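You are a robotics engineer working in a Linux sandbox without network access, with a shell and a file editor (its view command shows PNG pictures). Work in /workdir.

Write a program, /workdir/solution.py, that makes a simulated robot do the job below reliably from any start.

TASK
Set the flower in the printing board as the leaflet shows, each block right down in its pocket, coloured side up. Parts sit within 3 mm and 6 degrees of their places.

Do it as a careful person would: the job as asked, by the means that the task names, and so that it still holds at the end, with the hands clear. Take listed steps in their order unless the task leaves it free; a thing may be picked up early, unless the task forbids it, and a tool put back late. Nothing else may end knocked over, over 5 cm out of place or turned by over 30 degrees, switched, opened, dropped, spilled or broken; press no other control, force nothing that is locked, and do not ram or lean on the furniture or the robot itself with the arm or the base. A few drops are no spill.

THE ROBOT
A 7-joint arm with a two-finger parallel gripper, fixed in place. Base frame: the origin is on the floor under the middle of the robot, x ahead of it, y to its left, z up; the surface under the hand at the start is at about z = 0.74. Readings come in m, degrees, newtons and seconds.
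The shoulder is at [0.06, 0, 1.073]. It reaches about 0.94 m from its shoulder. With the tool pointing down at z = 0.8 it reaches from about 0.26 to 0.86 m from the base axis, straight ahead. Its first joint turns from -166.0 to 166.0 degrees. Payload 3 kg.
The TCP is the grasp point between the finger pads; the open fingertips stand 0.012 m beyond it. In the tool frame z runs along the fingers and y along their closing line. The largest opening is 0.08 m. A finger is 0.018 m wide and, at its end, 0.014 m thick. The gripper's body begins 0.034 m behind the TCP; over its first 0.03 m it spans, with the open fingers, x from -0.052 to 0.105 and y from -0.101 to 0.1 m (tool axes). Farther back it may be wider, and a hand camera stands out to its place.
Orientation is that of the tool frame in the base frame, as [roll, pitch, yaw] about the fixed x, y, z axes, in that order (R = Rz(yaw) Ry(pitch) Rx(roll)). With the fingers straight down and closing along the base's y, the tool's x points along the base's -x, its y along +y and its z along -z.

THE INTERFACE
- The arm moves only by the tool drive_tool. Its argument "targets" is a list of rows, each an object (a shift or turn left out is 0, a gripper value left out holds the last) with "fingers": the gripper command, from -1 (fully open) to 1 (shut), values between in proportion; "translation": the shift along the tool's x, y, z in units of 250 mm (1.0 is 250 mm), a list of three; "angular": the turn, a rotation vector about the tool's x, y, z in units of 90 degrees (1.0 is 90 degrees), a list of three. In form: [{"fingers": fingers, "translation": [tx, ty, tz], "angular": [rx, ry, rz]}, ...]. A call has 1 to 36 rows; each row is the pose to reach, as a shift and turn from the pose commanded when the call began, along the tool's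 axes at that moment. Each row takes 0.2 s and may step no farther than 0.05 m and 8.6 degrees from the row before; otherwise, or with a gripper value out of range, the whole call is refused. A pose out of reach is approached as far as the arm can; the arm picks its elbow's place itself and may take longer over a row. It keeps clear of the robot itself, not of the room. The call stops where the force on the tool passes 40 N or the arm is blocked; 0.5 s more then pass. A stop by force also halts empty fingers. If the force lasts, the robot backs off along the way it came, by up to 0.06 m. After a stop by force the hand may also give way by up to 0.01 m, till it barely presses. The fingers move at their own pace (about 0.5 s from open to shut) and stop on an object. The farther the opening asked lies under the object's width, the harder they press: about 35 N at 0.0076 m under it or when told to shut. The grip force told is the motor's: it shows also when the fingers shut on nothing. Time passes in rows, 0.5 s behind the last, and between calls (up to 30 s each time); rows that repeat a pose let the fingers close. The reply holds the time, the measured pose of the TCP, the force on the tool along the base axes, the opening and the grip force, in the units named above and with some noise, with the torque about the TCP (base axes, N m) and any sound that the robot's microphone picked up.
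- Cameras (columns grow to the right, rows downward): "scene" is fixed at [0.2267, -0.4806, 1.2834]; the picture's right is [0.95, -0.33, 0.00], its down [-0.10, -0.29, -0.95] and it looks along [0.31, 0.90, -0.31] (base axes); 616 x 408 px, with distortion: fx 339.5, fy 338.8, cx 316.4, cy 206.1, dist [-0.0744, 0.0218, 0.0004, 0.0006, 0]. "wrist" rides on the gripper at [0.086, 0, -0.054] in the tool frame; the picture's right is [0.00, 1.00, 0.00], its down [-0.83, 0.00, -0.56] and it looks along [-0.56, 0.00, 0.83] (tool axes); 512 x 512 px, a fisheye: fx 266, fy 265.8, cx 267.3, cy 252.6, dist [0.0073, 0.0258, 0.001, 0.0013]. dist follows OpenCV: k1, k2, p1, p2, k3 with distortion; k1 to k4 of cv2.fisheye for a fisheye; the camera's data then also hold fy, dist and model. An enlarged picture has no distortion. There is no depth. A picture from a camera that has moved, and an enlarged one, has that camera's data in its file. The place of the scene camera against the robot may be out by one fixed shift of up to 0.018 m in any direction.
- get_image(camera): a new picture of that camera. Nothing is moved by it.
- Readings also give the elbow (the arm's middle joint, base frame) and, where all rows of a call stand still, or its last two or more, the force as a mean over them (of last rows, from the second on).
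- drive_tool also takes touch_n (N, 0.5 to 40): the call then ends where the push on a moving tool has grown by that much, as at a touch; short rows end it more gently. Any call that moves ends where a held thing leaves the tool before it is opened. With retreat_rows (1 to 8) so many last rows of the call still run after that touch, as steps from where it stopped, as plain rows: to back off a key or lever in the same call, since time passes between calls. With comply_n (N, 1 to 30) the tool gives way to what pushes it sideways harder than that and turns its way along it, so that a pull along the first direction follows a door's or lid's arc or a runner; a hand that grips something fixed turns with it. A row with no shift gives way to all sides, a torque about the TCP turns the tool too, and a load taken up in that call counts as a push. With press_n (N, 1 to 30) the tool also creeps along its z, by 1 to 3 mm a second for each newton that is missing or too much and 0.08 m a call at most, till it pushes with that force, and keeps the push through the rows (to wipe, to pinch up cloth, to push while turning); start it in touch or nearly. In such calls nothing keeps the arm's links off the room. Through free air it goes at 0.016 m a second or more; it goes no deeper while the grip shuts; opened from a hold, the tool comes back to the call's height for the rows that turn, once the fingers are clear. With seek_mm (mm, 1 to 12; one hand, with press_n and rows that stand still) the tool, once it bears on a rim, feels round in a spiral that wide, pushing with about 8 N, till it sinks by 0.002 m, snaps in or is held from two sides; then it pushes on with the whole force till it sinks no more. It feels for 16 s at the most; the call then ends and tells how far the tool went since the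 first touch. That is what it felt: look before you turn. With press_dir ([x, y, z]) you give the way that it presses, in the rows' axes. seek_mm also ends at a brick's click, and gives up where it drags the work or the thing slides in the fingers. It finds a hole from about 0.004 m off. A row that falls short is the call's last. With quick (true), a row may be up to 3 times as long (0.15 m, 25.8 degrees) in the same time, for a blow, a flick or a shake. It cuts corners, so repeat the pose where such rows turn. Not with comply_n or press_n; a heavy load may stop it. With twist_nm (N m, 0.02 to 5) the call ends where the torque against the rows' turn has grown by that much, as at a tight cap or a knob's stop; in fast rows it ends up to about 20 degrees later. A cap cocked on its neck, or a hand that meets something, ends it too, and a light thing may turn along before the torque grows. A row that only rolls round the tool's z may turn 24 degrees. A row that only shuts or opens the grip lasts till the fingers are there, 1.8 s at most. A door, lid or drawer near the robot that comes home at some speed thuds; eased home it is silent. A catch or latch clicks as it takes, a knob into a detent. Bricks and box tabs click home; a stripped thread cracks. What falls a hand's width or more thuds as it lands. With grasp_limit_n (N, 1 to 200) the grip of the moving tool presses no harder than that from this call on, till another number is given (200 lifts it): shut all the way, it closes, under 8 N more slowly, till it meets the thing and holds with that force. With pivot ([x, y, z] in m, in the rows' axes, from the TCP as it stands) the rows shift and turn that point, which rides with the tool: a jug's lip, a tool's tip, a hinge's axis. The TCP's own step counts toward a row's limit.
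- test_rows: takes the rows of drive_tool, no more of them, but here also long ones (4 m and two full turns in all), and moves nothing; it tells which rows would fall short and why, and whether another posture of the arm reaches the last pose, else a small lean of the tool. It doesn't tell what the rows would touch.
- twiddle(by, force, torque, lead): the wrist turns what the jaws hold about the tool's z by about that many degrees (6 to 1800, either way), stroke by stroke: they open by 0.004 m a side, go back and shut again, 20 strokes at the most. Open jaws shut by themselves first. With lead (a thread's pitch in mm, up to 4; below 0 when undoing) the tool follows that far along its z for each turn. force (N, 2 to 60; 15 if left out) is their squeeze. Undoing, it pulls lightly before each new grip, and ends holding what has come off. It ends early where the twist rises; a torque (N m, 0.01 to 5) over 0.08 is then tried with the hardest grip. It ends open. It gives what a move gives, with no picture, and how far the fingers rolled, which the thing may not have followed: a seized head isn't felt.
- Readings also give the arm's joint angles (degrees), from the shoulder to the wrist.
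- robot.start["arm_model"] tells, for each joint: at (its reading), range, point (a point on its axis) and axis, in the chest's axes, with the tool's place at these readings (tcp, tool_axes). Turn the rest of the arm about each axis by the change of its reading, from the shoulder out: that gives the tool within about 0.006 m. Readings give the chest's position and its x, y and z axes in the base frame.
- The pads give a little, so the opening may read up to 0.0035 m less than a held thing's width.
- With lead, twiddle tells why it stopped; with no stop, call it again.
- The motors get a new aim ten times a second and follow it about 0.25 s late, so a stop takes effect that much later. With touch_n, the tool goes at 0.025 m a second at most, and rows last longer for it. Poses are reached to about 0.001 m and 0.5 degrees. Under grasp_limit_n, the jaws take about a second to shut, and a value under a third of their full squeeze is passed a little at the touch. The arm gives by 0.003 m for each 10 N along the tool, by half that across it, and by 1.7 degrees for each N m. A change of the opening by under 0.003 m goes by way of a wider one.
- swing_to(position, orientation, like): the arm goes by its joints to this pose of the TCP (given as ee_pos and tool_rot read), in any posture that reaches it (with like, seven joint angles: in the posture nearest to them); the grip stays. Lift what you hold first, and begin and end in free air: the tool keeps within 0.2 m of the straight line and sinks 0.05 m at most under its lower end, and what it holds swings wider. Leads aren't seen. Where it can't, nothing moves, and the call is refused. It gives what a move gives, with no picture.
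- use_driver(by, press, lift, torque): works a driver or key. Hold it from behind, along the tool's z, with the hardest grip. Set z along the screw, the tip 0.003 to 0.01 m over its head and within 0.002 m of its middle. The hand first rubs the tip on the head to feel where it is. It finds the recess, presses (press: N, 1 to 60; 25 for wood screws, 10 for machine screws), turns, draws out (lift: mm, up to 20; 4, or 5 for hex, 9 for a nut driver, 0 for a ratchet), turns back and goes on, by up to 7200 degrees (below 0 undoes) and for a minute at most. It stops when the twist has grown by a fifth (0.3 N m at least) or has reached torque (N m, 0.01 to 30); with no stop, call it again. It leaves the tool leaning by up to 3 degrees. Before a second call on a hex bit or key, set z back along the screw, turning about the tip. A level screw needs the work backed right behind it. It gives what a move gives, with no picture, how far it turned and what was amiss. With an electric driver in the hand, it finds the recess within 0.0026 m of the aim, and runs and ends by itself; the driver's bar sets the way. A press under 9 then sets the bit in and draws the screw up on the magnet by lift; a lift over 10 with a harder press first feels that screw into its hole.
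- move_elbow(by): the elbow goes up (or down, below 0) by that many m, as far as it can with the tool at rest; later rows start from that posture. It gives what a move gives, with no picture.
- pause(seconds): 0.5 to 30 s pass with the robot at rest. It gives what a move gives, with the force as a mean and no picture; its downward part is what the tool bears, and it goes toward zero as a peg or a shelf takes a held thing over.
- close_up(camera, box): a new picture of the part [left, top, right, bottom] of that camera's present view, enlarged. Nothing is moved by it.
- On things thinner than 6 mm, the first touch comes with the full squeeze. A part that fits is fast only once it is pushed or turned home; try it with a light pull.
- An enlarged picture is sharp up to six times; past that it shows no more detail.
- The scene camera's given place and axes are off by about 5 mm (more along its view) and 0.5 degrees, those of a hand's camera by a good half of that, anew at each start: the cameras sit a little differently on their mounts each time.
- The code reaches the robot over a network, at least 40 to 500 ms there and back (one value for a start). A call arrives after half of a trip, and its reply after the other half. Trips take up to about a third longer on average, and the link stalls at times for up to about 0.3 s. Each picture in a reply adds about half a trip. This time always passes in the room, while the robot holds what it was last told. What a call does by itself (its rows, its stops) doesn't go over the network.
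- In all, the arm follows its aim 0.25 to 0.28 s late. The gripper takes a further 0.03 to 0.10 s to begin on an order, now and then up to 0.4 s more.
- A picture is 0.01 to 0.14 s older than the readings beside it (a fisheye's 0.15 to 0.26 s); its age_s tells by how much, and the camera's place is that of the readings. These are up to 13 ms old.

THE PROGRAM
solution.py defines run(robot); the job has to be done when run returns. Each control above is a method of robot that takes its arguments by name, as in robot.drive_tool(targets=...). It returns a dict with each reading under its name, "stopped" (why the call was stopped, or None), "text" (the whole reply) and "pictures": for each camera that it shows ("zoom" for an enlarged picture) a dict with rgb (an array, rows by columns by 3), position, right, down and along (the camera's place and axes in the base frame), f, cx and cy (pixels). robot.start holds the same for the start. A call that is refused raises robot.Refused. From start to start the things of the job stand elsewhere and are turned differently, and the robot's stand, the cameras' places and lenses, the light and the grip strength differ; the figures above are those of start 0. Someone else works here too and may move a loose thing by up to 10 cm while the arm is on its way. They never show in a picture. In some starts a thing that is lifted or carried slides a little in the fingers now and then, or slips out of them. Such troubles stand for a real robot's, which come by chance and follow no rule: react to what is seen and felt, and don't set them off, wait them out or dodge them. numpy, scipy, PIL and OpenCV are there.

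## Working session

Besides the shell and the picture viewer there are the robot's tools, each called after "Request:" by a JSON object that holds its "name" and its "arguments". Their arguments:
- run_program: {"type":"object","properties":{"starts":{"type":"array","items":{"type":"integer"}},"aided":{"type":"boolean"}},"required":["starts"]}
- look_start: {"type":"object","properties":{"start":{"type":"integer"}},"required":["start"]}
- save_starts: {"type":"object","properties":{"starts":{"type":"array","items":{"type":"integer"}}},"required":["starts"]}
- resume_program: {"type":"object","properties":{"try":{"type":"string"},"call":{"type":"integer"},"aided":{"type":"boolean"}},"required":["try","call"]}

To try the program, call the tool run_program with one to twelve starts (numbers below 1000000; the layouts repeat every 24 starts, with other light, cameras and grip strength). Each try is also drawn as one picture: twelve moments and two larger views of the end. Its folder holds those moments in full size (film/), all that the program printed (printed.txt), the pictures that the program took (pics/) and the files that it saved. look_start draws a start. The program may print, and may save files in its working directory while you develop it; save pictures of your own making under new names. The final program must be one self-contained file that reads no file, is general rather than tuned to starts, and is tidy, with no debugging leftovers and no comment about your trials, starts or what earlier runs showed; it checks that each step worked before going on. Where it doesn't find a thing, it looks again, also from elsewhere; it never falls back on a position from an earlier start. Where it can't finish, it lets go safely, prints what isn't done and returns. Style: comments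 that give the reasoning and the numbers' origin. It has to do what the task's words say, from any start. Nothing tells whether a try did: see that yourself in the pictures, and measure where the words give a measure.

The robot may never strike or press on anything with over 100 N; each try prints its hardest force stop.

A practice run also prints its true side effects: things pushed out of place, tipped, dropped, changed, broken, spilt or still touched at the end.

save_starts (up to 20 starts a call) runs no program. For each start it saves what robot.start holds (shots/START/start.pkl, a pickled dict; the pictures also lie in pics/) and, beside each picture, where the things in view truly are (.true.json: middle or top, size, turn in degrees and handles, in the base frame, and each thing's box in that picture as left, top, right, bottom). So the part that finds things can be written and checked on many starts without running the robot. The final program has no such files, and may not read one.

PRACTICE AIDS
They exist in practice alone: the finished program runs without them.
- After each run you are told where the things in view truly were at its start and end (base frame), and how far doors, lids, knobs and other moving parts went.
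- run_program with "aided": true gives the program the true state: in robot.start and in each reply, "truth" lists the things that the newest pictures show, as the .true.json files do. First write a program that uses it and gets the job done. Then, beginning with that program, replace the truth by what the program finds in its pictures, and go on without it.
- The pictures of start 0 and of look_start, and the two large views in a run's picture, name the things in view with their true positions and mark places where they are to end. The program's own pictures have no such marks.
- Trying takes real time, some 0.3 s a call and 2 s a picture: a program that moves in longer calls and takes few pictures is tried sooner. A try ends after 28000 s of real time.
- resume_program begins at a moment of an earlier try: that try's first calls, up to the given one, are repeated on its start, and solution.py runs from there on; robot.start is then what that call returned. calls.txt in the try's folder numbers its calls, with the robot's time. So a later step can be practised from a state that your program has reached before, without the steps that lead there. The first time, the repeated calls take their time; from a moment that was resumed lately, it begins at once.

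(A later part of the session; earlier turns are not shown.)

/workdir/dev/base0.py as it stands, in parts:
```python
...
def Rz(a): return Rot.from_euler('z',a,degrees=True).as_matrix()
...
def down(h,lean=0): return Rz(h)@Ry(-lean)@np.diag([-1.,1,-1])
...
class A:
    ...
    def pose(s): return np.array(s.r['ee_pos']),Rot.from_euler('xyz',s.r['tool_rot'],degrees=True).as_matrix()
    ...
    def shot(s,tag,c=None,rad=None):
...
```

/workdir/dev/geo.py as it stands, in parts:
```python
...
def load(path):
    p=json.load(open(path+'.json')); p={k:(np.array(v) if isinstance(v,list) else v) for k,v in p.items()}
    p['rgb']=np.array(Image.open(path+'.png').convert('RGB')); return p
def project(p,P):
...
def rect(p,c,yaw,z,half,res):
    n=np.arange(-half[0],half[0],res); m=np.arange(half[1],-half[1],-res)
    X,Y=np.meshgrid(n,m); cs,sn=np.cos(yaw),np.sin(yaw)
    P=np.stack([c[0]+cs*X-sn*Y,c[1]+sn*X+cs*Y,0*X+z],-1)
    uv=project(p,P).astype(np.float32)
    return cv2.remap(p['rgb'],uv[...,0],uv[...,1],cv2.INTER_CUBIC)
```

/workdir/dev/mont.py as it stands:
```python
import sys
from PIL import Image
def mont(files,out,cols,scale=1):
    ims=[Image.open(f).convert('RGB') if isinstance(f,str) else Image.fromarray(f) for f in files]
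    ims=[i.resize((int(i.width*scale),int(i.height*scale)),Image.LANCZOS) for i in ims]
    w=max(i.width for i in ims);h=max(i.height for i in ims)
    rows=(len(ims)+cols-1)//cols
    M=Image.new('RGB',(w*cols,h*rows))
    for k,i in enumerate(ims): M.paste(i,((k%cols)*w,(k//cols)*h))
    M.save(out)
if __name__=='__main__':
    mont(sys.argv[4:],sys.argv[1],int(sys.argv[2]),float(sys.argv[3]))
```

View /workdir/dev/m1.png

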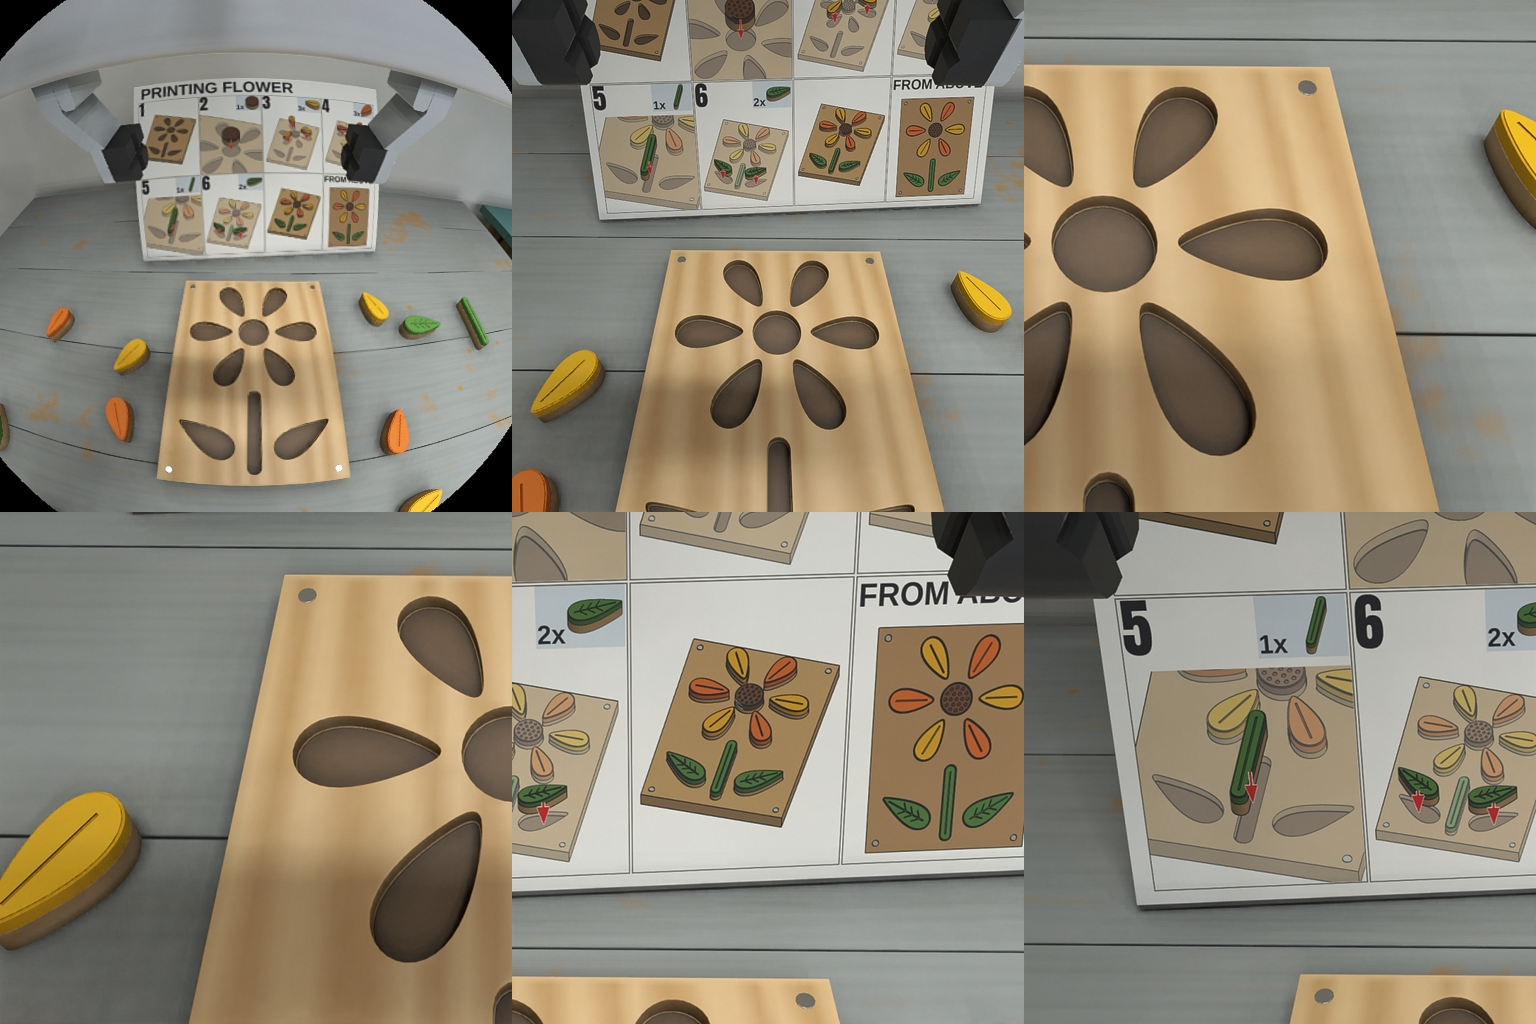

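View /workdir/dev/m2.png

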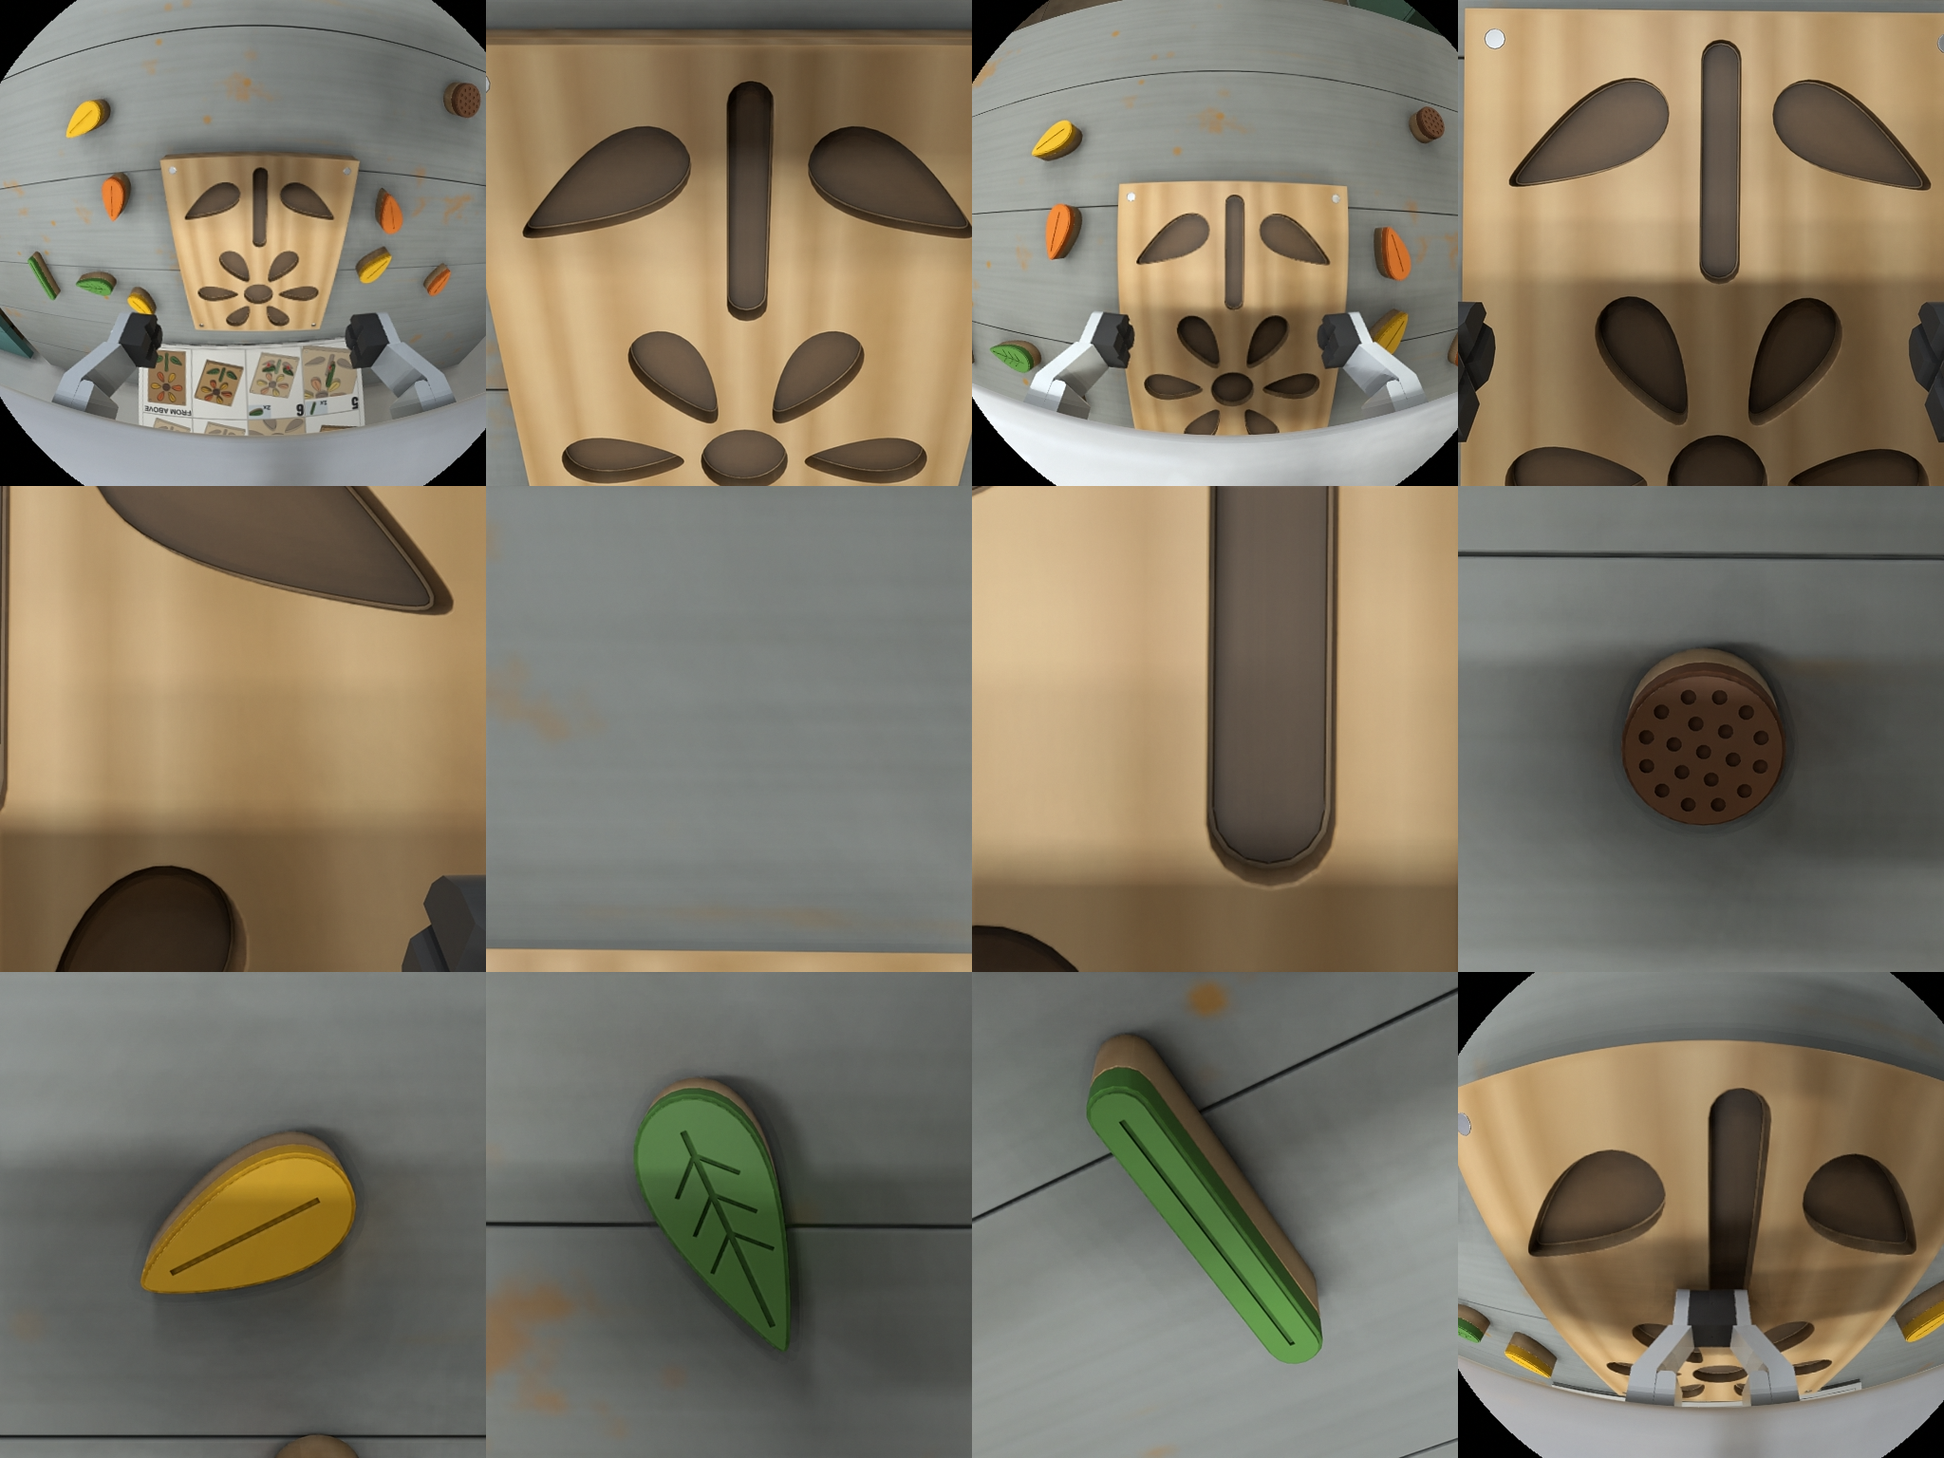

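```bash
cd /workdir/dev; python3 - <<'E'
from geo import *
from mont import mont
from scipy.spatial.transform import Rotation as Rot
log=pickle.load(open('../runs/003_start5/log.pkl','rb'))
np.set_printoptions(precision=4,suppress=True,linewidth=200)
for tag,r,m in log:
    p=list(r['pictures'].values())[0]
    R=Rot.from_euler('xyz',m['tool_rot'],degrees=True).as_matrix()
    C=np.array([p['right'],p['down'],p['along']]).T
    print(tag,list(r) if tag=='leaflet' else '',R.T@(p['position']-m['ee_pos']),Rot.from_matrix(R.T@C).as_euler('zyx',degrees=True),p['f'],p['cx'],p['cy'],p['rgb'].shape,p['age_s'])
p=load('../runs/003_start5/pics/022_zoom')
ims=[rect(load('../runs/003_start5/pics/'+n),(0.728,-0.057),0,0.76,(0.15,0.11),0.0003) for n in ('015_wrist','027_wrist','032_wrist','040_wrist')]
mont(ims,'m1.png',2,0.8)
E
```

```text
leaflet ['stopped', 'text', 'taken', 'truth', 'pictures'] [ 0.0859  0.     -0.0544] [ 89.9371 -34.0773   0.0076] 266.0 267.3 252.6 (512, 512, 3) 0.219
board0  [ 0.086  -0.0001 -0.0543] [ 89.996  -34.0871  -0.0005] 266.0 267.3 252.6 (512, 512, 3) 0.245
board0z  [ 0.086  -0.0001 -0.0543] [ 89.9897 -34.0951  -0.0024] 340.1 256.5 403.9 (512, 512, 3) 0.245
board0z  [ 0.086  -0.0001 -0.0544] [ 89.9834 -34.0983  -0.0072] 778.0 256.7 314.1 (512, 512, 3) 0.244
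board0z  [ 0.086  -0.0001 -0.0544] [ 89.9869 -34.103   -0.0024] 490.3 256.6 574.1 (512, 512, 3) 0.22
board-90  [ 0.0864  0.0002 -0.0544] [ 89.7516 -34.2322  -0.0063] 266.0 267.3 252.6 (512, 512, 3) 0.239
board-90z  [ 0.0863  0.0001 -0.0545] [ 89.6721 -34.2321  -0.0583] 310.7 218.5 438.0 (512, 512, 3) 0.215
board-90z  [ 0.0863  0.0001 -0.0545] [ 89.6603 -34.2288  -0.0657] 622.7 54.3 489.9 (512, 512, 3) 0.214
board-90z  [ 0.0863  0.0001 -0.0545] [ 89.6603 -34.2288  -0.0657] 617.3 413.1 487.8 (512, 512, 3) 0.247
board0  [ 0.086   0.0003 -0.0541] [ 90.2614 -34.0656   0.1302] 266.0 267.3 252.6 (512, 512, 3) 0.225
board0z  [ 0.086   0.0004 -0.0541] [ 90.3514 -34.0678   0.1795] 338.6 255.4 402.7 (512, 512, 3) 0.225
board0z  [ 0.086   0.0005 -0.0541] [ 90.3743 -34.0677   0.1894] 778.0 256.7 314.1 (512, 512, 3) 0.214
board0z  [ 0.086   0.0005 -0.0542] [ 90.3806 -34.0725   0.1942] 488.3 253.8 572.0 (512, 512, 3) 0.233
board90  [ 0.0862 -0.     -0.0541] [ 90.244  -34.2395   0.0301] 266.0 267.3 252.6 (512, 512, 3) 0.232
board90z  [ 0.0862  0.0002 -0.0542] [ 90.3353 -34.2439   0.0923] 309.2 293.2 436.1 (512, 512, 3) 0.241
board90z  [ 0.0862  0.0002 -0.0542] [ 90.3553 -34.2438   0.1079] 621.3 456.4 484.7 (512, 512, 3) 0.227
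board90z  [ 0.0862  0.0002 -0.0542] [ 90.3636 -34.2438   0.1133] 613.8 99.4 485.3 (512, 512, 3) 0.246
board175  [ 0.0866 -0.     -0.0541] [ 90.1932 -34.3712   0.0796] 266.0 267.3 252.6 (512, 512, 3) 0.232
board175z  [ 0.0866 -0.     -0.0541] [ 90.2562 -34.3729   0.1206] 285.8 257.5 450.2 (512, 512, 3) 0.241
board175z  [ 0.0866  0.0001 -0.0541] [ 90.2765 -34.3729   0.1336] 443.2 271.4 590.2 (512, 512, 3) 0.227
board175z  [ 0.0866  0.0001 -0.0541] [ 90.2767 -34.3706   0.1339] 745.8 240.4 354.5 (512, 512, 3) 0.237
nadir  [ 0.086  -0.0004 -0.0543] [ 89.8039 -34.0539  -0.0172] 266.0 267.3 252.6 (512, 512, 3) 0.222
nadirz  [ 0.086  -0.0005 -0.0542] [ 89.7407 -34.0624  -0.0378] 309.6 255.3 269.1 (512, 512, 3) 0.231
nadirz  [ 0.086  -0.0005 -0.0542] [ 89.7254 -34.0739  -0.0448] 550.0 256.6 140.8 (512, 512, 3) 0.23
nadirz  [ 0.0861 -0.0005 -0.0543] [ 89.7197 -34.0739  -0.0448] 520.8 253.8 478.2 (512, 512, 3) 0.23
nadirz  [ 0.0861 -0.0005 -0.0543] [ 89.7254 -34.0796  -0.0448] 1281.6 -85.3 -2.7 (512, 512, 3) 0.239
nadirz  [ 0.0861 -0.0005 -0.0543] [ 89.7254 -34.0796  -0.0448] 1038.7 -9.1 732.0 (512, 512, 3) 0.215
nadirz  [ 0.0861 -0.0005 -0.0543] [ 89.7197 -34.0739  -0.0448] 883.8 252.8 614.1 (512, 512, 3) 0.234
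nadirz  [ 0.0861 -0.0005 -0.0543] [ 89.7196 -34.0767  -0.0448] 1774.9 254.5 -89.5 (512, 512, 3) 0.233
centre  [ 0.0859 -0.0002 -0.0546] [ 90.0007 -34.0112  -0.0267] 266.0 267.3 252.6 (512, 512, 3) 0.244
centrez  [ 0.0859 -0.0001 -0.0546] [ 90.0052 -33.9696  -0.0489] 803.5 255.2 184.7 (512, 512, 3) 0.243
yellow  [ 0.0858 -0.0005 -0.0545] [ 90.0786 -34.1919   0.2071] 266.0 267.3 252.6 (512, 512, 3) 0.219
yellowz  [ 0.0858 -0.0002 -0.0543] [ 90.0837 -34.1808   0.2438] 816.3 248.0 187.0 (512, 512, 3) 0.238
leaf  [ 0.0863 -0.0004 -0.054 ] [ 89.9773 -34.153   -0.1333] 266.0 267.3 252.6 (512, 512, 3) 0.226
leafz  [ 0.0861 -0.0009 -0.054 ] [ 89.9894 -34.1767  -0.1961] 807.8 263.8 178.9 (512, 512, 3) 0.222
stalk  [ 0.0859  0.0003 -0.0543] [ 90.0167 -34.2078   0.1156] 266.0 267.3 252.6 (512, 512, 3) 0.221
stalkz  [ 0.086  -0.     -0.0541] [ 90.0026 -34.2144   0.1192] 1047.7 259.2 141.4 (512, 512, 3) 0.217
touch  [ 0.0861  0.0012 -0.0546] [ 89.9658 -34.0903  -0.0109] 266.0 267.3 252.6 (512, 512, 3) 0.22
touch  [ 0.0861 -0.0001 -0.0543] [ 90.0143 -34.0907  -0.0042] 266.0 267.3 252.6 (512, 512, 3) 0.24
touch  [ 0.0857 -0.     -0.0542] [ 90.0016 -34.1194  -0.0188] 266.0 267.3 252.6 (512, 512, 3) 0.217
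```

View /workdir/dev/m1.png

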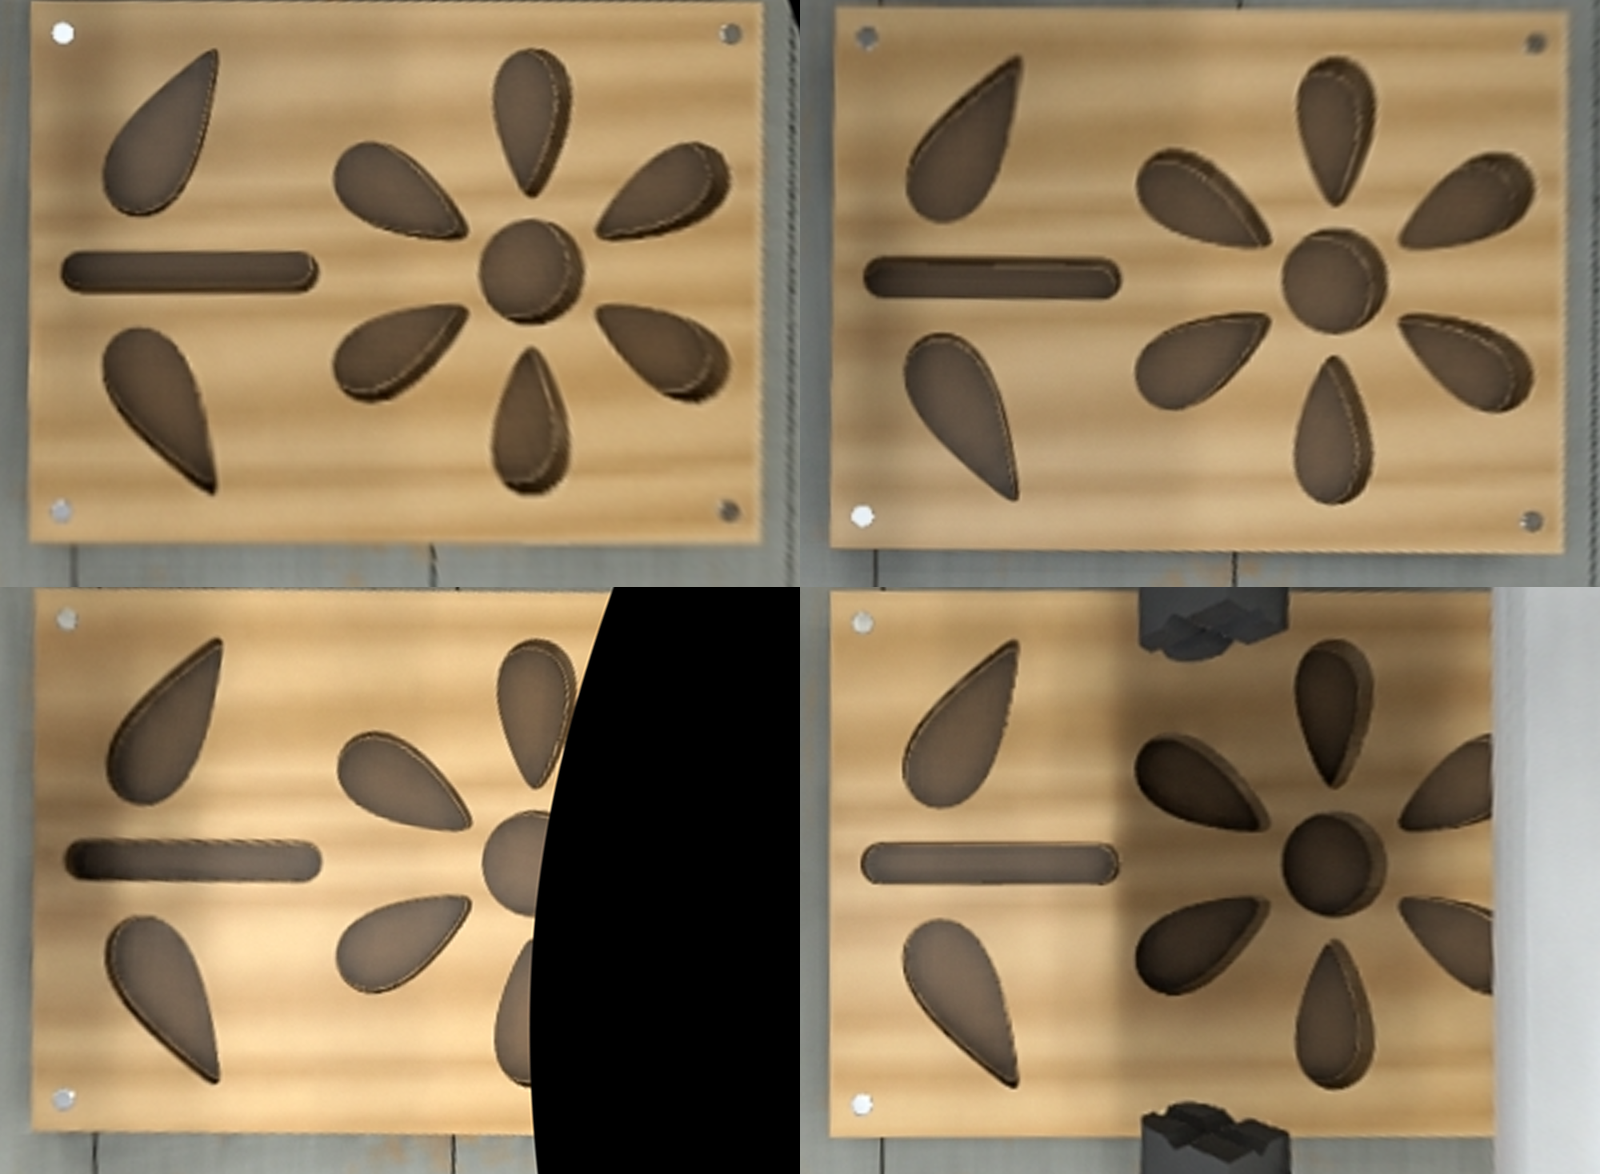

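```bash
cd /workdir/dev; cat > fitboard.py <<'E'
from geo import *
from scipy.spatial.transform import Rotation as Rot
from scipy.optimize import least_squares
from scipy import ndimage as ndi
from scipy.spatial import cKDTree
np.set_printoptions(precision=3,suppress=True,linewidth=200)
def resample(P,n):
    Q=np.vstack([P,P[:1]]); s=np.r_[0,np.cumsum(np.linalg.norm(np.diff(Q,axis=0),axis=1))]
    t=np.linspace(0,s[-1],n,endpoint=False); return np.c_[np.interp(t,s,Q[:,0]),np.interp(t,s,Q[:,1])]
def normals(P):
    T=np.roll(P,-1,0)-np.roll(P,1,0); T/=np.linalg.norm(T,axis=1)[:,None]; return np.c_[T[:,1],-T[:,0]]
def grow(P,r,n):
    a=np.linspace(0,2*np.pi,1440,endpoint=False); U=np.c_[np.cos(a),np.sin(a)]
    return resample(P[np.argmax(U@P.T,1)]+r*U,n)
def drop(L,W,m,r,n=120):
    t=np.linspace(1e-4,np.pi,300); y=np.sin(t)*np.sin(t/2)**m
    P=np.c_[(L/2-r)*np.cos(t),(W/2-r)*y/y.max()]
    T=np.gradient(P,axis=0); T/=np.linalg.norm(T,axis=1)[:,None]; N=np.c_[T[:,1],-T[:,0]]
    a=np.linspace(0,np.arctan2(N[0,1],N[0,0]),10,endpoint=False)
    H=np.vstack([P[0]+r*np.c_[np.cos(a),np.sin(a)],P+r*N])
    return resample(np.vstack([H,H[-2:0:-1]*[1,-1]]),n)
def stad(L,W,n=120):
    a=np.linspace(0,np.pi/2,30); q=np.c_[(L-W)/2+W/2*np.cos(a),W/2*np.sin(a)]
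    H=np.vstack([q,q[::-1]*[-1,1]-[1e-9,0]]); return resample(np.vstack([H,H[-2:0:-1]*[1,-1]]),n)
def put(P,x,y,a):
    c,s=np.cos(np.radians(a)),np.sin(np.radians(a)); return P@np.array([[c,s],[-s,c]])+[x,y]
def model(q):
    D,pr,pL,pW,pm,prr,sx,sL,sW,lx,ly,la,lL,lW,lm,lr=q
    O=[stad(D,D)]+[put(drop(pL,pW,pm,prr),pr*np.cos(np.radians(a)),pr*np.sin(np.radians(a)),a+180) for a in range(30,360,60)]
    O+=[put(stad(sL,sW),sx,0,0)]+[put(drop(lL,lW,lm,lr),lx,s*ly,s*la) for s in (1,-1)]
    return np.vstack(O)/1000,np.vstack([normals(o) for o in O])
def corr(p,e):
    R=np.array([p['right'],p['down'],p['along']]).T; R2=R@Rot.from_rotvec(e[3:]/1000).as_matrix()
    return dict(p,position=p['position']+R@e[:3]/1000,right=R2[:,0],down=R2[:,1],along=R2[:,2])
def world(P,b,z=0.76): return np.concatenate([put(P,b[0]/1000,b[1]/1000,b[2]),np.full(P.shape[:-1]+(1,),z)],-1)
def rays(p,uv):
    a=(uv[:,0]-p['cx'])/p['f']; b=(uv[:,1]-p['cy'])/p.get('fy',p['f'])
    if p.get('model')=='fisheye':
        td=np.hypot(a,b); t=td.copy(); d=p['dist']
        for _ in range(12): t=td/(1+d[0]*t**2+d[1]*t**4+d[2]*t**6+d[3]*t**8)
        return np.c_[a/td*np.sin(t),b/td*np.sin(t),np.cos(t)]
    return np.c_[a,b,np.ones(len(a))]
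def hit(p,r,z):
    d=r@np.array([p['right'],p['down'],p['along']]); return (p['position']+d*((z-p['position'][2])/d[:,2])[:,None])[:,:2]
if __name__=='__main__':
    names=['012_zoom','013_zoom','017_zoom','019_zoom','023_zoom','024_zoom','029_zoom','030_zoom','034_zoom','036_zoom','042_zoom','043_zoom','046_zoom','004_zoom','005_zoom']
    V=[load('../runs/003_start5/pics/'+n) for n in names]
    x=np.r_[np.zeros(6),777.5,-50,0,[40,56,56,30,1,2,-128,96,16,-135.5,53,60,70,32,1,2]]
    for reach in (6,4,2,1,0.7):
        P,N=model(x[9:]); obs=[]
        for p in V:
            pc=corr(p,x[:6]); t=np.arange(-reach-.5,reach+.5,0.1)/1000
            uv=project(pc,world(P[:,None]+N[:,None]*t[None,:,None],x[6:9])).astype(np.float32)
            ok=((uv>3)&(uv<508)).all((1,2))
            g=cv2.remap(p['rgb'].astype(np.float32)@np.float32([.3,.59,.11]),uv[...,0],uv[...,1],cv2.INTER_CUBIC)
            dg=ndi.gaussian_filter1d(g,2,order=1,axis=1); k=np.clip(dg.argmax(1),1,len(t)-2); i=np.arange(len(k))
            a,b,c=dg[i,k-1],dg[i,k],dg[i,k+1]; tt=t[k]+np.clip(0.5*(a-c)/(a-2*b+c-1e-9),-1,1)*1e-4
            ok&=(b>1.5)&(k>2)&(k<len(t)-3)
            obs.append((np.where(ok)[0],rays(p,project(pc,world(P+N*tt[:,None],x[6:9]))[ok])))
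        def res(x,split=False):
            P,N=model(x[9:]); out=[]
            for p,(i,r) in zip(V,obs):
                H=put(hit(corr(p,x[:6]),r,0.76)-x[6:8]/1000,0,0,-x[8]); out.append(((H-P[i])*N[i]).sum(1)*1000)
            return out if split else np.concatenate(out)
        s=least_squares(res,x,loss='soft_l1',f_scale=0.1*reach,diff_step=None,x_scale=1); x=s.x
        print(reach,x[:9],x[9:],np.median(abs(s.fun)))
    R=res(x,True)
    for n,r in zip(names,R): print(n,len(r),np.median(r).round(3),np.median(abs(r)).round(3))
    I=np.concatenate([o[0] for o in obs]); r=np.concatenate(R)
    for nm,ks in (('c',[0]),('p',range(1,7)),('s',[7]),('l',[8,9])):
        print(nm,np.array([np.median(r[np.isin(I//120,ks)&((I%120==j)|(I%120==120-j))]) for j in range(61)]).round(2))
E
python3 fitboard.py
```

```text
6 [ -0.322  -1.362   5.092  -2.018   2.545  -2.459 774.556 -50.394  -0.057] [  39.093   55.224   54.795   29.255    1.124    4.643 -125.895   95.113   15.631 -134.008   51.723   60.012   68.811   31.406    1.423    3.639] 0.12058395965672207
4 [ -0.328  -1.374   5.104  -2.05    2.54   -2.343 774.568 -50.419  -0.067] [  39.242   55.139   55.121   29.365    1.147    4.554 -125.88    95.19    15.64  -133.995   51.768   60.028   68.935   31.417    1.431    3.6  ] 0.10781101046991542
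2 [ -0.328  -1.363   5.114  -1.989   2.54   -2.343 774.557 -50.42   -0.07 ] [  39.242   55.134   55.125   29.364    1.149    4.556 -125.875   95.181   15.643 -133.969   51.794   60.022   68.991   31.418    1.437    3.598] 0.10705099981246011
1 [ -0.33   -1.366   5.12   -1.986   2.539  -2.336 774.551 -50.422  -0.073] [  39.247   55.133   55.128   29.361    1.152    4.568 -125.875   95.178   15.647 -133.962   51.798   60.011   68.997   31.419    1.438    3.597] 0.10660375129206912
0.7 [ -0.329  -1.367   5.124  -1.983   2.531  -2.327 774.548 -50.423  -0.074] [  39.252   55.131   55.131   29.361    1.154    4.57  -125.874   95.176   15.649 -133.955   51.802   60.006   69.004   31.424    1.439    3.597] 0.1059128981871656
012_zoom 881 0.007 0.184
013_zoom 175 0.114 0.206
017_zoom 816 -0.022 0.171
019_zoom 196 -0.088 0.155
023_zoom 864 -0.021 0.088
024_zoom 174 -0.097 0.119
029_zoom 838 -0.007 0.074
030_zoom 208 -0.003 0.045
034_zoom 765 0.045 0.114
036_zoom 235 0.049 0.093
042_zoom 767 0.005 0.086
043_zoom 209 0.073 0.097
046_zoom 19 0.081 0.081
004_zoom 622 -0.001 0.084
005_zoom 421 0.018 0.085
c [-0.07 -0.12 -0.11 -0.04 -0.01 -0.04 -0.06 -0.01 -0.03 -0.07 -0.04 -0.01 -0.04 -0.07  0.    0.05 -0.04 -0.03  0.03  0.02 -0.05 -0.09 -0.01  0.   -0.02 -0.    0.04  0.   -0.01  0.    0.07  0.02 -0.01
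  0.03  0.08 -0.05 -0.04  0.03  0.02  0.    0.    0.06  0.   -0.01  0.01  0.06  0.   -0.01  0.02  0.04  0.01 -0.01  0.06  0.04  0.01  0.01  0.06  0.02  0.01  0.    0.06]
p [ 0.26  0.12 -0.13 -0.28 -0.33 -0.13 -0.11  0.    0.1   0.13  0.15  0.17  0.15  0.14  0.14  0.11  0.07  0.07  0.04  0.01 -0.01 -0.01 -0.06 -0.08 -0.07 -0.08 -0.1  -0.12 -0.11 -0.11 -0.12 -0.12 -0.08
 -0.08 -0.1  -0.07 -0.01 -0.02 -0.02  0.04  0.07  0.04  0.08  0.16  0.1   0.13  0.17  0.12  0.1   0.17  0.1   0.08  0.08 -0.02 -0.01 -0.04 -0.1  -0.07 -0.15 -0.18 -0.1 ]
s [ 0.04 -0.02  0.04 -0.04 -0.01  0.01 -0.09 -0.03  0.01 -0.01  0.01 -0.01 -0.02 -0.02 -0.02 -0.02 -0.02 -0.01 -0.02 -0.02 -0.02 -0.01 -0.01 -0.    0.01  0.03  0.01  0.02  0.03  0.01  0.02  0.02  0.02
  0.02  0.02  0.02  0.03  0.02  0.02  0.01  0.01  0.02  0.   -0.    0.    0.01  0.01  0.02  0.01  0.01  0.02 -0.   -0.   -0.02 -0.11 -0.01 -0.02  0.03  0.06 -0.01 -0.02]
l [ 0.37 -0.02 -0.48 -0.62 -0.31 -0.23 -0.09  0.02  0.06  0.13  0.12  0.16  0.17  0.15  0.13  0.09  0.1   0.07  0.04  0.04  0.02 -0.02 -0.04 -0.03 -0.04 -0.03 -0.07 -0.08 -0.05 -0.11 -0.11 -0.13 -0.1
 -0.11 -0.11 -0.08 -0.03 -0.06 -0.05 -0.03  0.02 -0.    0.03  0.09  0.06  0.06  0.11  0.13  0.11  0.18  0.11  0.05  0.14  0.01 -0.04  0.01 -0.08 -0.06 -0.09 -0.13 -0.07]
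```

```bash
cd /workdir/dev; sed -e 's/y=np.sin(t)\*np.sin(t\/2)\*\*m/y=np.cos(t\/2).clip(0)**(2*m[0])*np.sin(t\/2)**(2*m[1])/' -e 's/D,pr,pL,pW,pm,prr,sx,sL,sW,lx,ly,la,lL,lW,lm,lr=q/D,pr,pL,pW,pm,prr,sx,sL,sW,lx,ly,la,lL,lW,lm,lr,pa,lb=q; pm=(pa,pm); lm=(lb,lm)/' -e 's/\[40,56,56,30,1,2,-128,96,16,-135.5,53,60,70,32,1,2\]/[40,56,56,30,.8,1,-128,96,16,-135.5,53,60,70,32,.9,1,.5,.5]/' -e "s/'012_zoom','013_zoom','017_zoom','019_zoom',/'019_zoom',/" fitboard.py > fitboard2.py; python3 fitboard2.py | tail -26
python3 - <<'E'
from fitboard import *
from mont import mont
e=np.array([-0.329,-1.367,5.124,-1.983,2.531,-2.327])
ims=[]
for n,c,y in (('051_zoom',(0.505,0.172),135),('054_zoom',(0.539,-0.233),118),('058_zoom',(0.6,0.292),24),('063_zoom',(0.769,-0.418),0)):
    p=corr(load('../runs/003_start5/pics/'+n),e); print(p['position'],c)
    im=rect(p,c,np.radians(y),0.763,(0.05,0.03),0.0001)
    im[::100,::4]=255; im[::4,::100]=255
    ims.append(im)
mont(ims,'m1.png',2,1)
E
```

```text
6 [ -0.37   -1.152   5.174  -1.105   2.755  -2.353 774.443 -50.367  -0.067] [  39.036   55.027   54.479   29.061    0.966    4.181 -125.838   95.051   15.628 -133.877   51.807   60.008   68.58    31.232    1.131    3.295    0.436    0.456] 0.07690881202823442
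4 [ -0.344  -1.193   5.186  -1.246   2.609  -2.226 774.464 -50.403  -0.081] [  39.225   54.937   54.901   29.177    0.976    4.047 -125.823   95.148   15.635 -133.829   51.92    60.015   68.85    31.235    1.124    3.038    0.437    0.455] 0.0651641614874027
2 [ -0.338  -1.193   5.188  -1.246   2.583  -2.229 774.464 -50.405  -0.081] [  39.226   54.935   54.904   29.179    0.978    4.06  -125.828   95.151   15.637 -133.829   51.918   60.009   68.848   31.24     1.125    3.064    0.438    0.455] 0.06497756005465893
1 [ -0.334  -1.193   5.189  -1.252   2.569  -2.227 774.465 -50.406  -0.082] [  39.228   54.938   54.894   29.18     0.978    4.076 -125.835   95.157   15.64  -133.836   51.911   59.996   68.835   31.245    1.125    3.085    0.438    0.454] 0.06445763603382113
0.7 [ -0.333  -1.195   5.188  -1.263   2.565  -2.228 774.466 -50.407  -0.082] [  39.23    54.939   54.891   29.181    0.979    4.089 -125.84    95.163   15.641 -133.841   51.906   59.994   68.828   31.251    1.126    3.106    0.438    0.454] 0.06425247166306625
019_zoom 196 -0.108 0.155
023_zoom 861 -0.01 0.064
024_zoom 174 -0.112 0.125
029_zoom 838 -0.007 0.057
030_zoom 210 -0.01 0.037
034_zoom 764 0.027 0.075
036_zoom 237 0.029 0.08
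042_zoom 771 -0.004 0.056
043_zoom 210 0.061 0.074
046_zoom 19 0.068 0.075
004_zoom 621 0.005 0.056
005_zoom 421 0.018 0.054
c [-0.06 -0.12 -0.1  -0.03 -0.01 -0.04 -0.06 -0.   -0.02 -0.06 -0.04 -0.01 -0.02 -0.07 -0.02  0.02 -0.03 -0.03 -0.01  0.03 -0.04 -0.05 -0.01  0.04  0.02 -0.01  0.04  0.02 -0.01  0.01  0.07  0.02 -0.01
  0.02  0.06 -0.08 -0.04  0.03  0.01  0.01 -0.    0.05  0.01 -0.02  0.    0.06  0.   -0.01  0.03  0.06  0.   -0.02  0.04  0.01 -0.01 -0.02  0.05 -0.02 -0.04 -0.02  0.04]
p [ 0.2   0.08 -0.11 -0.19 -0.15 -0.01  0.02  0.08  0.08  0.09  0.09  0.06  0.05  0.05  0.02  0.01 -0.   -0.01 -0.03 -0.04 -0.04 -0.04 -0.06 -0.05 -0.02 -0.05 -0.04 -0.05 -0.02 -0.04 -0.03 -0.01  0.02
  0.    0.01  0.04  0.07  0.03  0.03  0.08  0.05  0.02  0.06  0.07  0.01  0.01  0.02 -0.03 -0.06 -0.02 -0.09 -0.09 -0.05 -0.11 -0.05 -0.02 -0.02  0.07  0.07  0.09  0.15]
s [ 0.05 -0.03  0.04 -0.05 -0.01  0.02 -0.09 -0.01  0.02  0.    0.01  0.02  0.    0.01 -0.   -0.01 -0.    0.    0.01  0.01  0.01  0.02  0.01  0.01  0.01  0.01  0.01  0.02  0.01  0.02  0.01  0.03  0.02
  0.01  0.01  0.01  0.02  0.02  0.01  0.01  0.02  0.01  0.01 -0.02  0.    0.   -0.01 -0.01  0.01 -0.02 -0.02 -0.02 -0.03 -0.03 -0.11 -0.01  0.    0.03  0.07 -0.   -0.  ]
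l [ 0.32 -0.02 -0.32 -0.3  -0.15 -0.02  0.04  0.09  0.11  0.12  0.12  0.09  0.11  0.08  0.07  0.03  0.02  0.01 -0.02 -0.03 -0.02 -0.03 -0.05 -0.04 -0.03 -0.01 -0.04 -0.03  0.01 -0.05 -0.02 -0.05 -0.01
 -0.07 -0.06 -0.01  0.04  0.04  0.04  0.04  0.09  0.05  0.04  0.09  0.04  0.02  0.05  0.02 -0.    0.07 -0.06 -0.08  0.   -0.11 -0.14 -0.01 -0.07  0.03  0.05  0.05  0.14]
[0.442 0.171 0.927] (0.505, 0.172)
[ 0.477 -0.234  0.93 ] (0.539, -0.233)
[0.535 0.292 0.929] (0.6, 0.292)
[ 0.637 -0.341  0.934] (0.769, -0.418)
```

View /workdir/dev/m1.png

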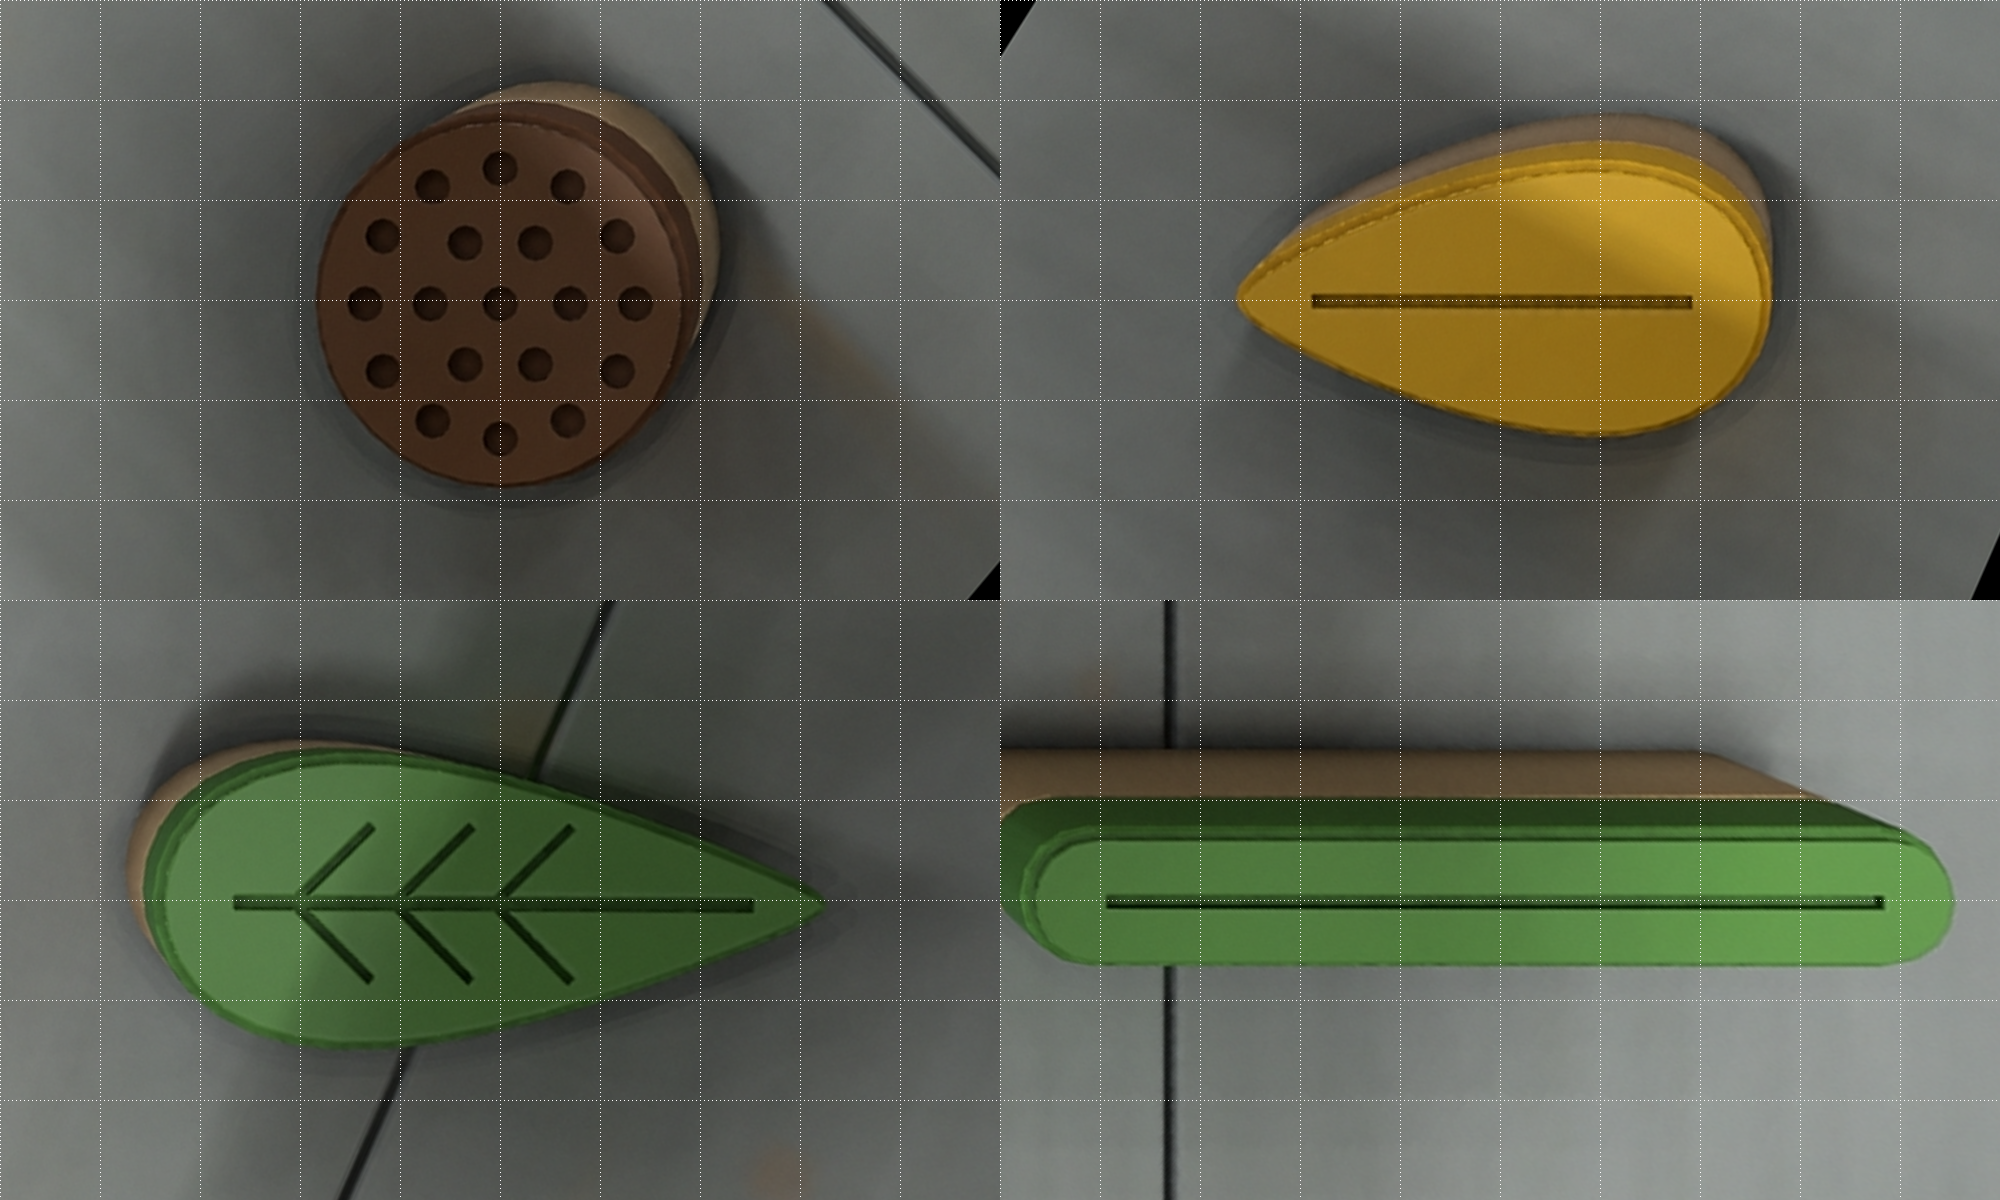

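```bash
cd /workdir; cat dev/base0.py > solution.py; cat >> solution.py <<'E'
class B(A):
    def __init__(s,robot):
        A.__init__(s,robot); s.c=s.pose()
    def rep(s,tag):
        p,R=s.pose(); print(tag,s.r['clock'],'z',p[2],'err mm',np.round((p-s.c[0])*1000,2),'deg',np.round(Rot.from_matrix(R@s.c[1].T).as_rotvec(degrees=True),2),'gap',s.r['finger_gap'],s.r['grip_force'],s.r.get('mean force',s.r['contact_force']),s.r['stopped'])
    def go(s,p,R,gap=None,step=0.04,hold=0,**k):
        p=np.array(p,float); p0,R0=s.c; d=R0.T@(p-p0); w=Rot.from_matrix(R0.T@R).as_rotvec(degrees=True)
        n=int(max(1,np.ceil(np.linalg.norm(d)/step),np.ceil(np.linalg.norm(w)/8)))
        rows=[dict(translation=(d*i/n/.25).tolist(),angular=(w*i/n/90).tolist()) for i in list(range(1,n+1))+[n]*hold]
        if gap is not None:
            for r in rows: r['fingers']=1-gap/0.04
        s.r=s.robot.drive_tool(targets=rows,**k); s.c=(p,R)
        if s.r['stopped']:
            u=(p-p0)/np.linalg.norm(p-p0); s.c=(p0+u*(u@(s.pose()[0]-p0)),R)
        s.rep('go')
    def wait(s,n=2):
        for i in range(n): s.r=s.robot.pause(seconds=0.5); s.rep('   wait')
def run(robot):
    a=B(robot)
    F=np.array([0.77447,-0.05041,0.76])
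    def u(h): return Rz(h)@[1,0,0]
    jobs=[('centre',[0.505,0.172],0,0.0,0.038,F,0),
          ('yellow',[0.539,-0.233],118,0.009,0.028,F+0.055*u(30),30),
          ('orange',[0.65,0.104],24,0.009,0.028,F+0.055*u(90),90),
          ('leaf',[0.6,0.292],24,-0.014,0.03,F+[-0.134,-0.052,0],-60)]
    for tag,c,h,off,w,P,hp in jobs:
        print('=====',tag)
        c=np.array(c+[0.763]); g=c+off*u(h)
        a.go(g+[0,0,0.05],down(h),w+0.016); a.wait(3); a.shot(tag+'hover',[c],[0.045])
        a.go(g,down(h),step=0.005,touch_n=5); a.wait()
        a.go(g,down(h),0,hold=2); a.wait(1); a.shot(tag+'grip',[c],[0.04])
        a.go(g+[0,0,0.05],down(h),step=0.015)
        G=P+off*u(hp)+[0,0,0.023]
        a.go(G+[0,0,0.03],down(hp),step=0.03)
        a.go(G+[0,0,0.004],down(hp),step=0.008); a.wait(4); a.shot(tag+'held',[P+[0,0,0.025]],[0.04])
        a.go(G+[0,0,0.002],down(hp),step=0.001); a.wait(1)
        a.go(G+[0,0,-0.012],down(hp),step=0.001,touch_n=4); a.wait(2)
        a.go(*a.c,w+0.006); a.wait(1); a.shot(tag+'set',[P+[0,0,0.015]],[0.04])
        a.go(G+[0,0,0.05],down(hp),step=0.015); a.wait(1); a.shot(tag+'after',[P+[0,0,0.015]],[0.045])
    pickle.dump(a.log,open('log.pkl','wb'))
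E
```

```text
(no output)
```

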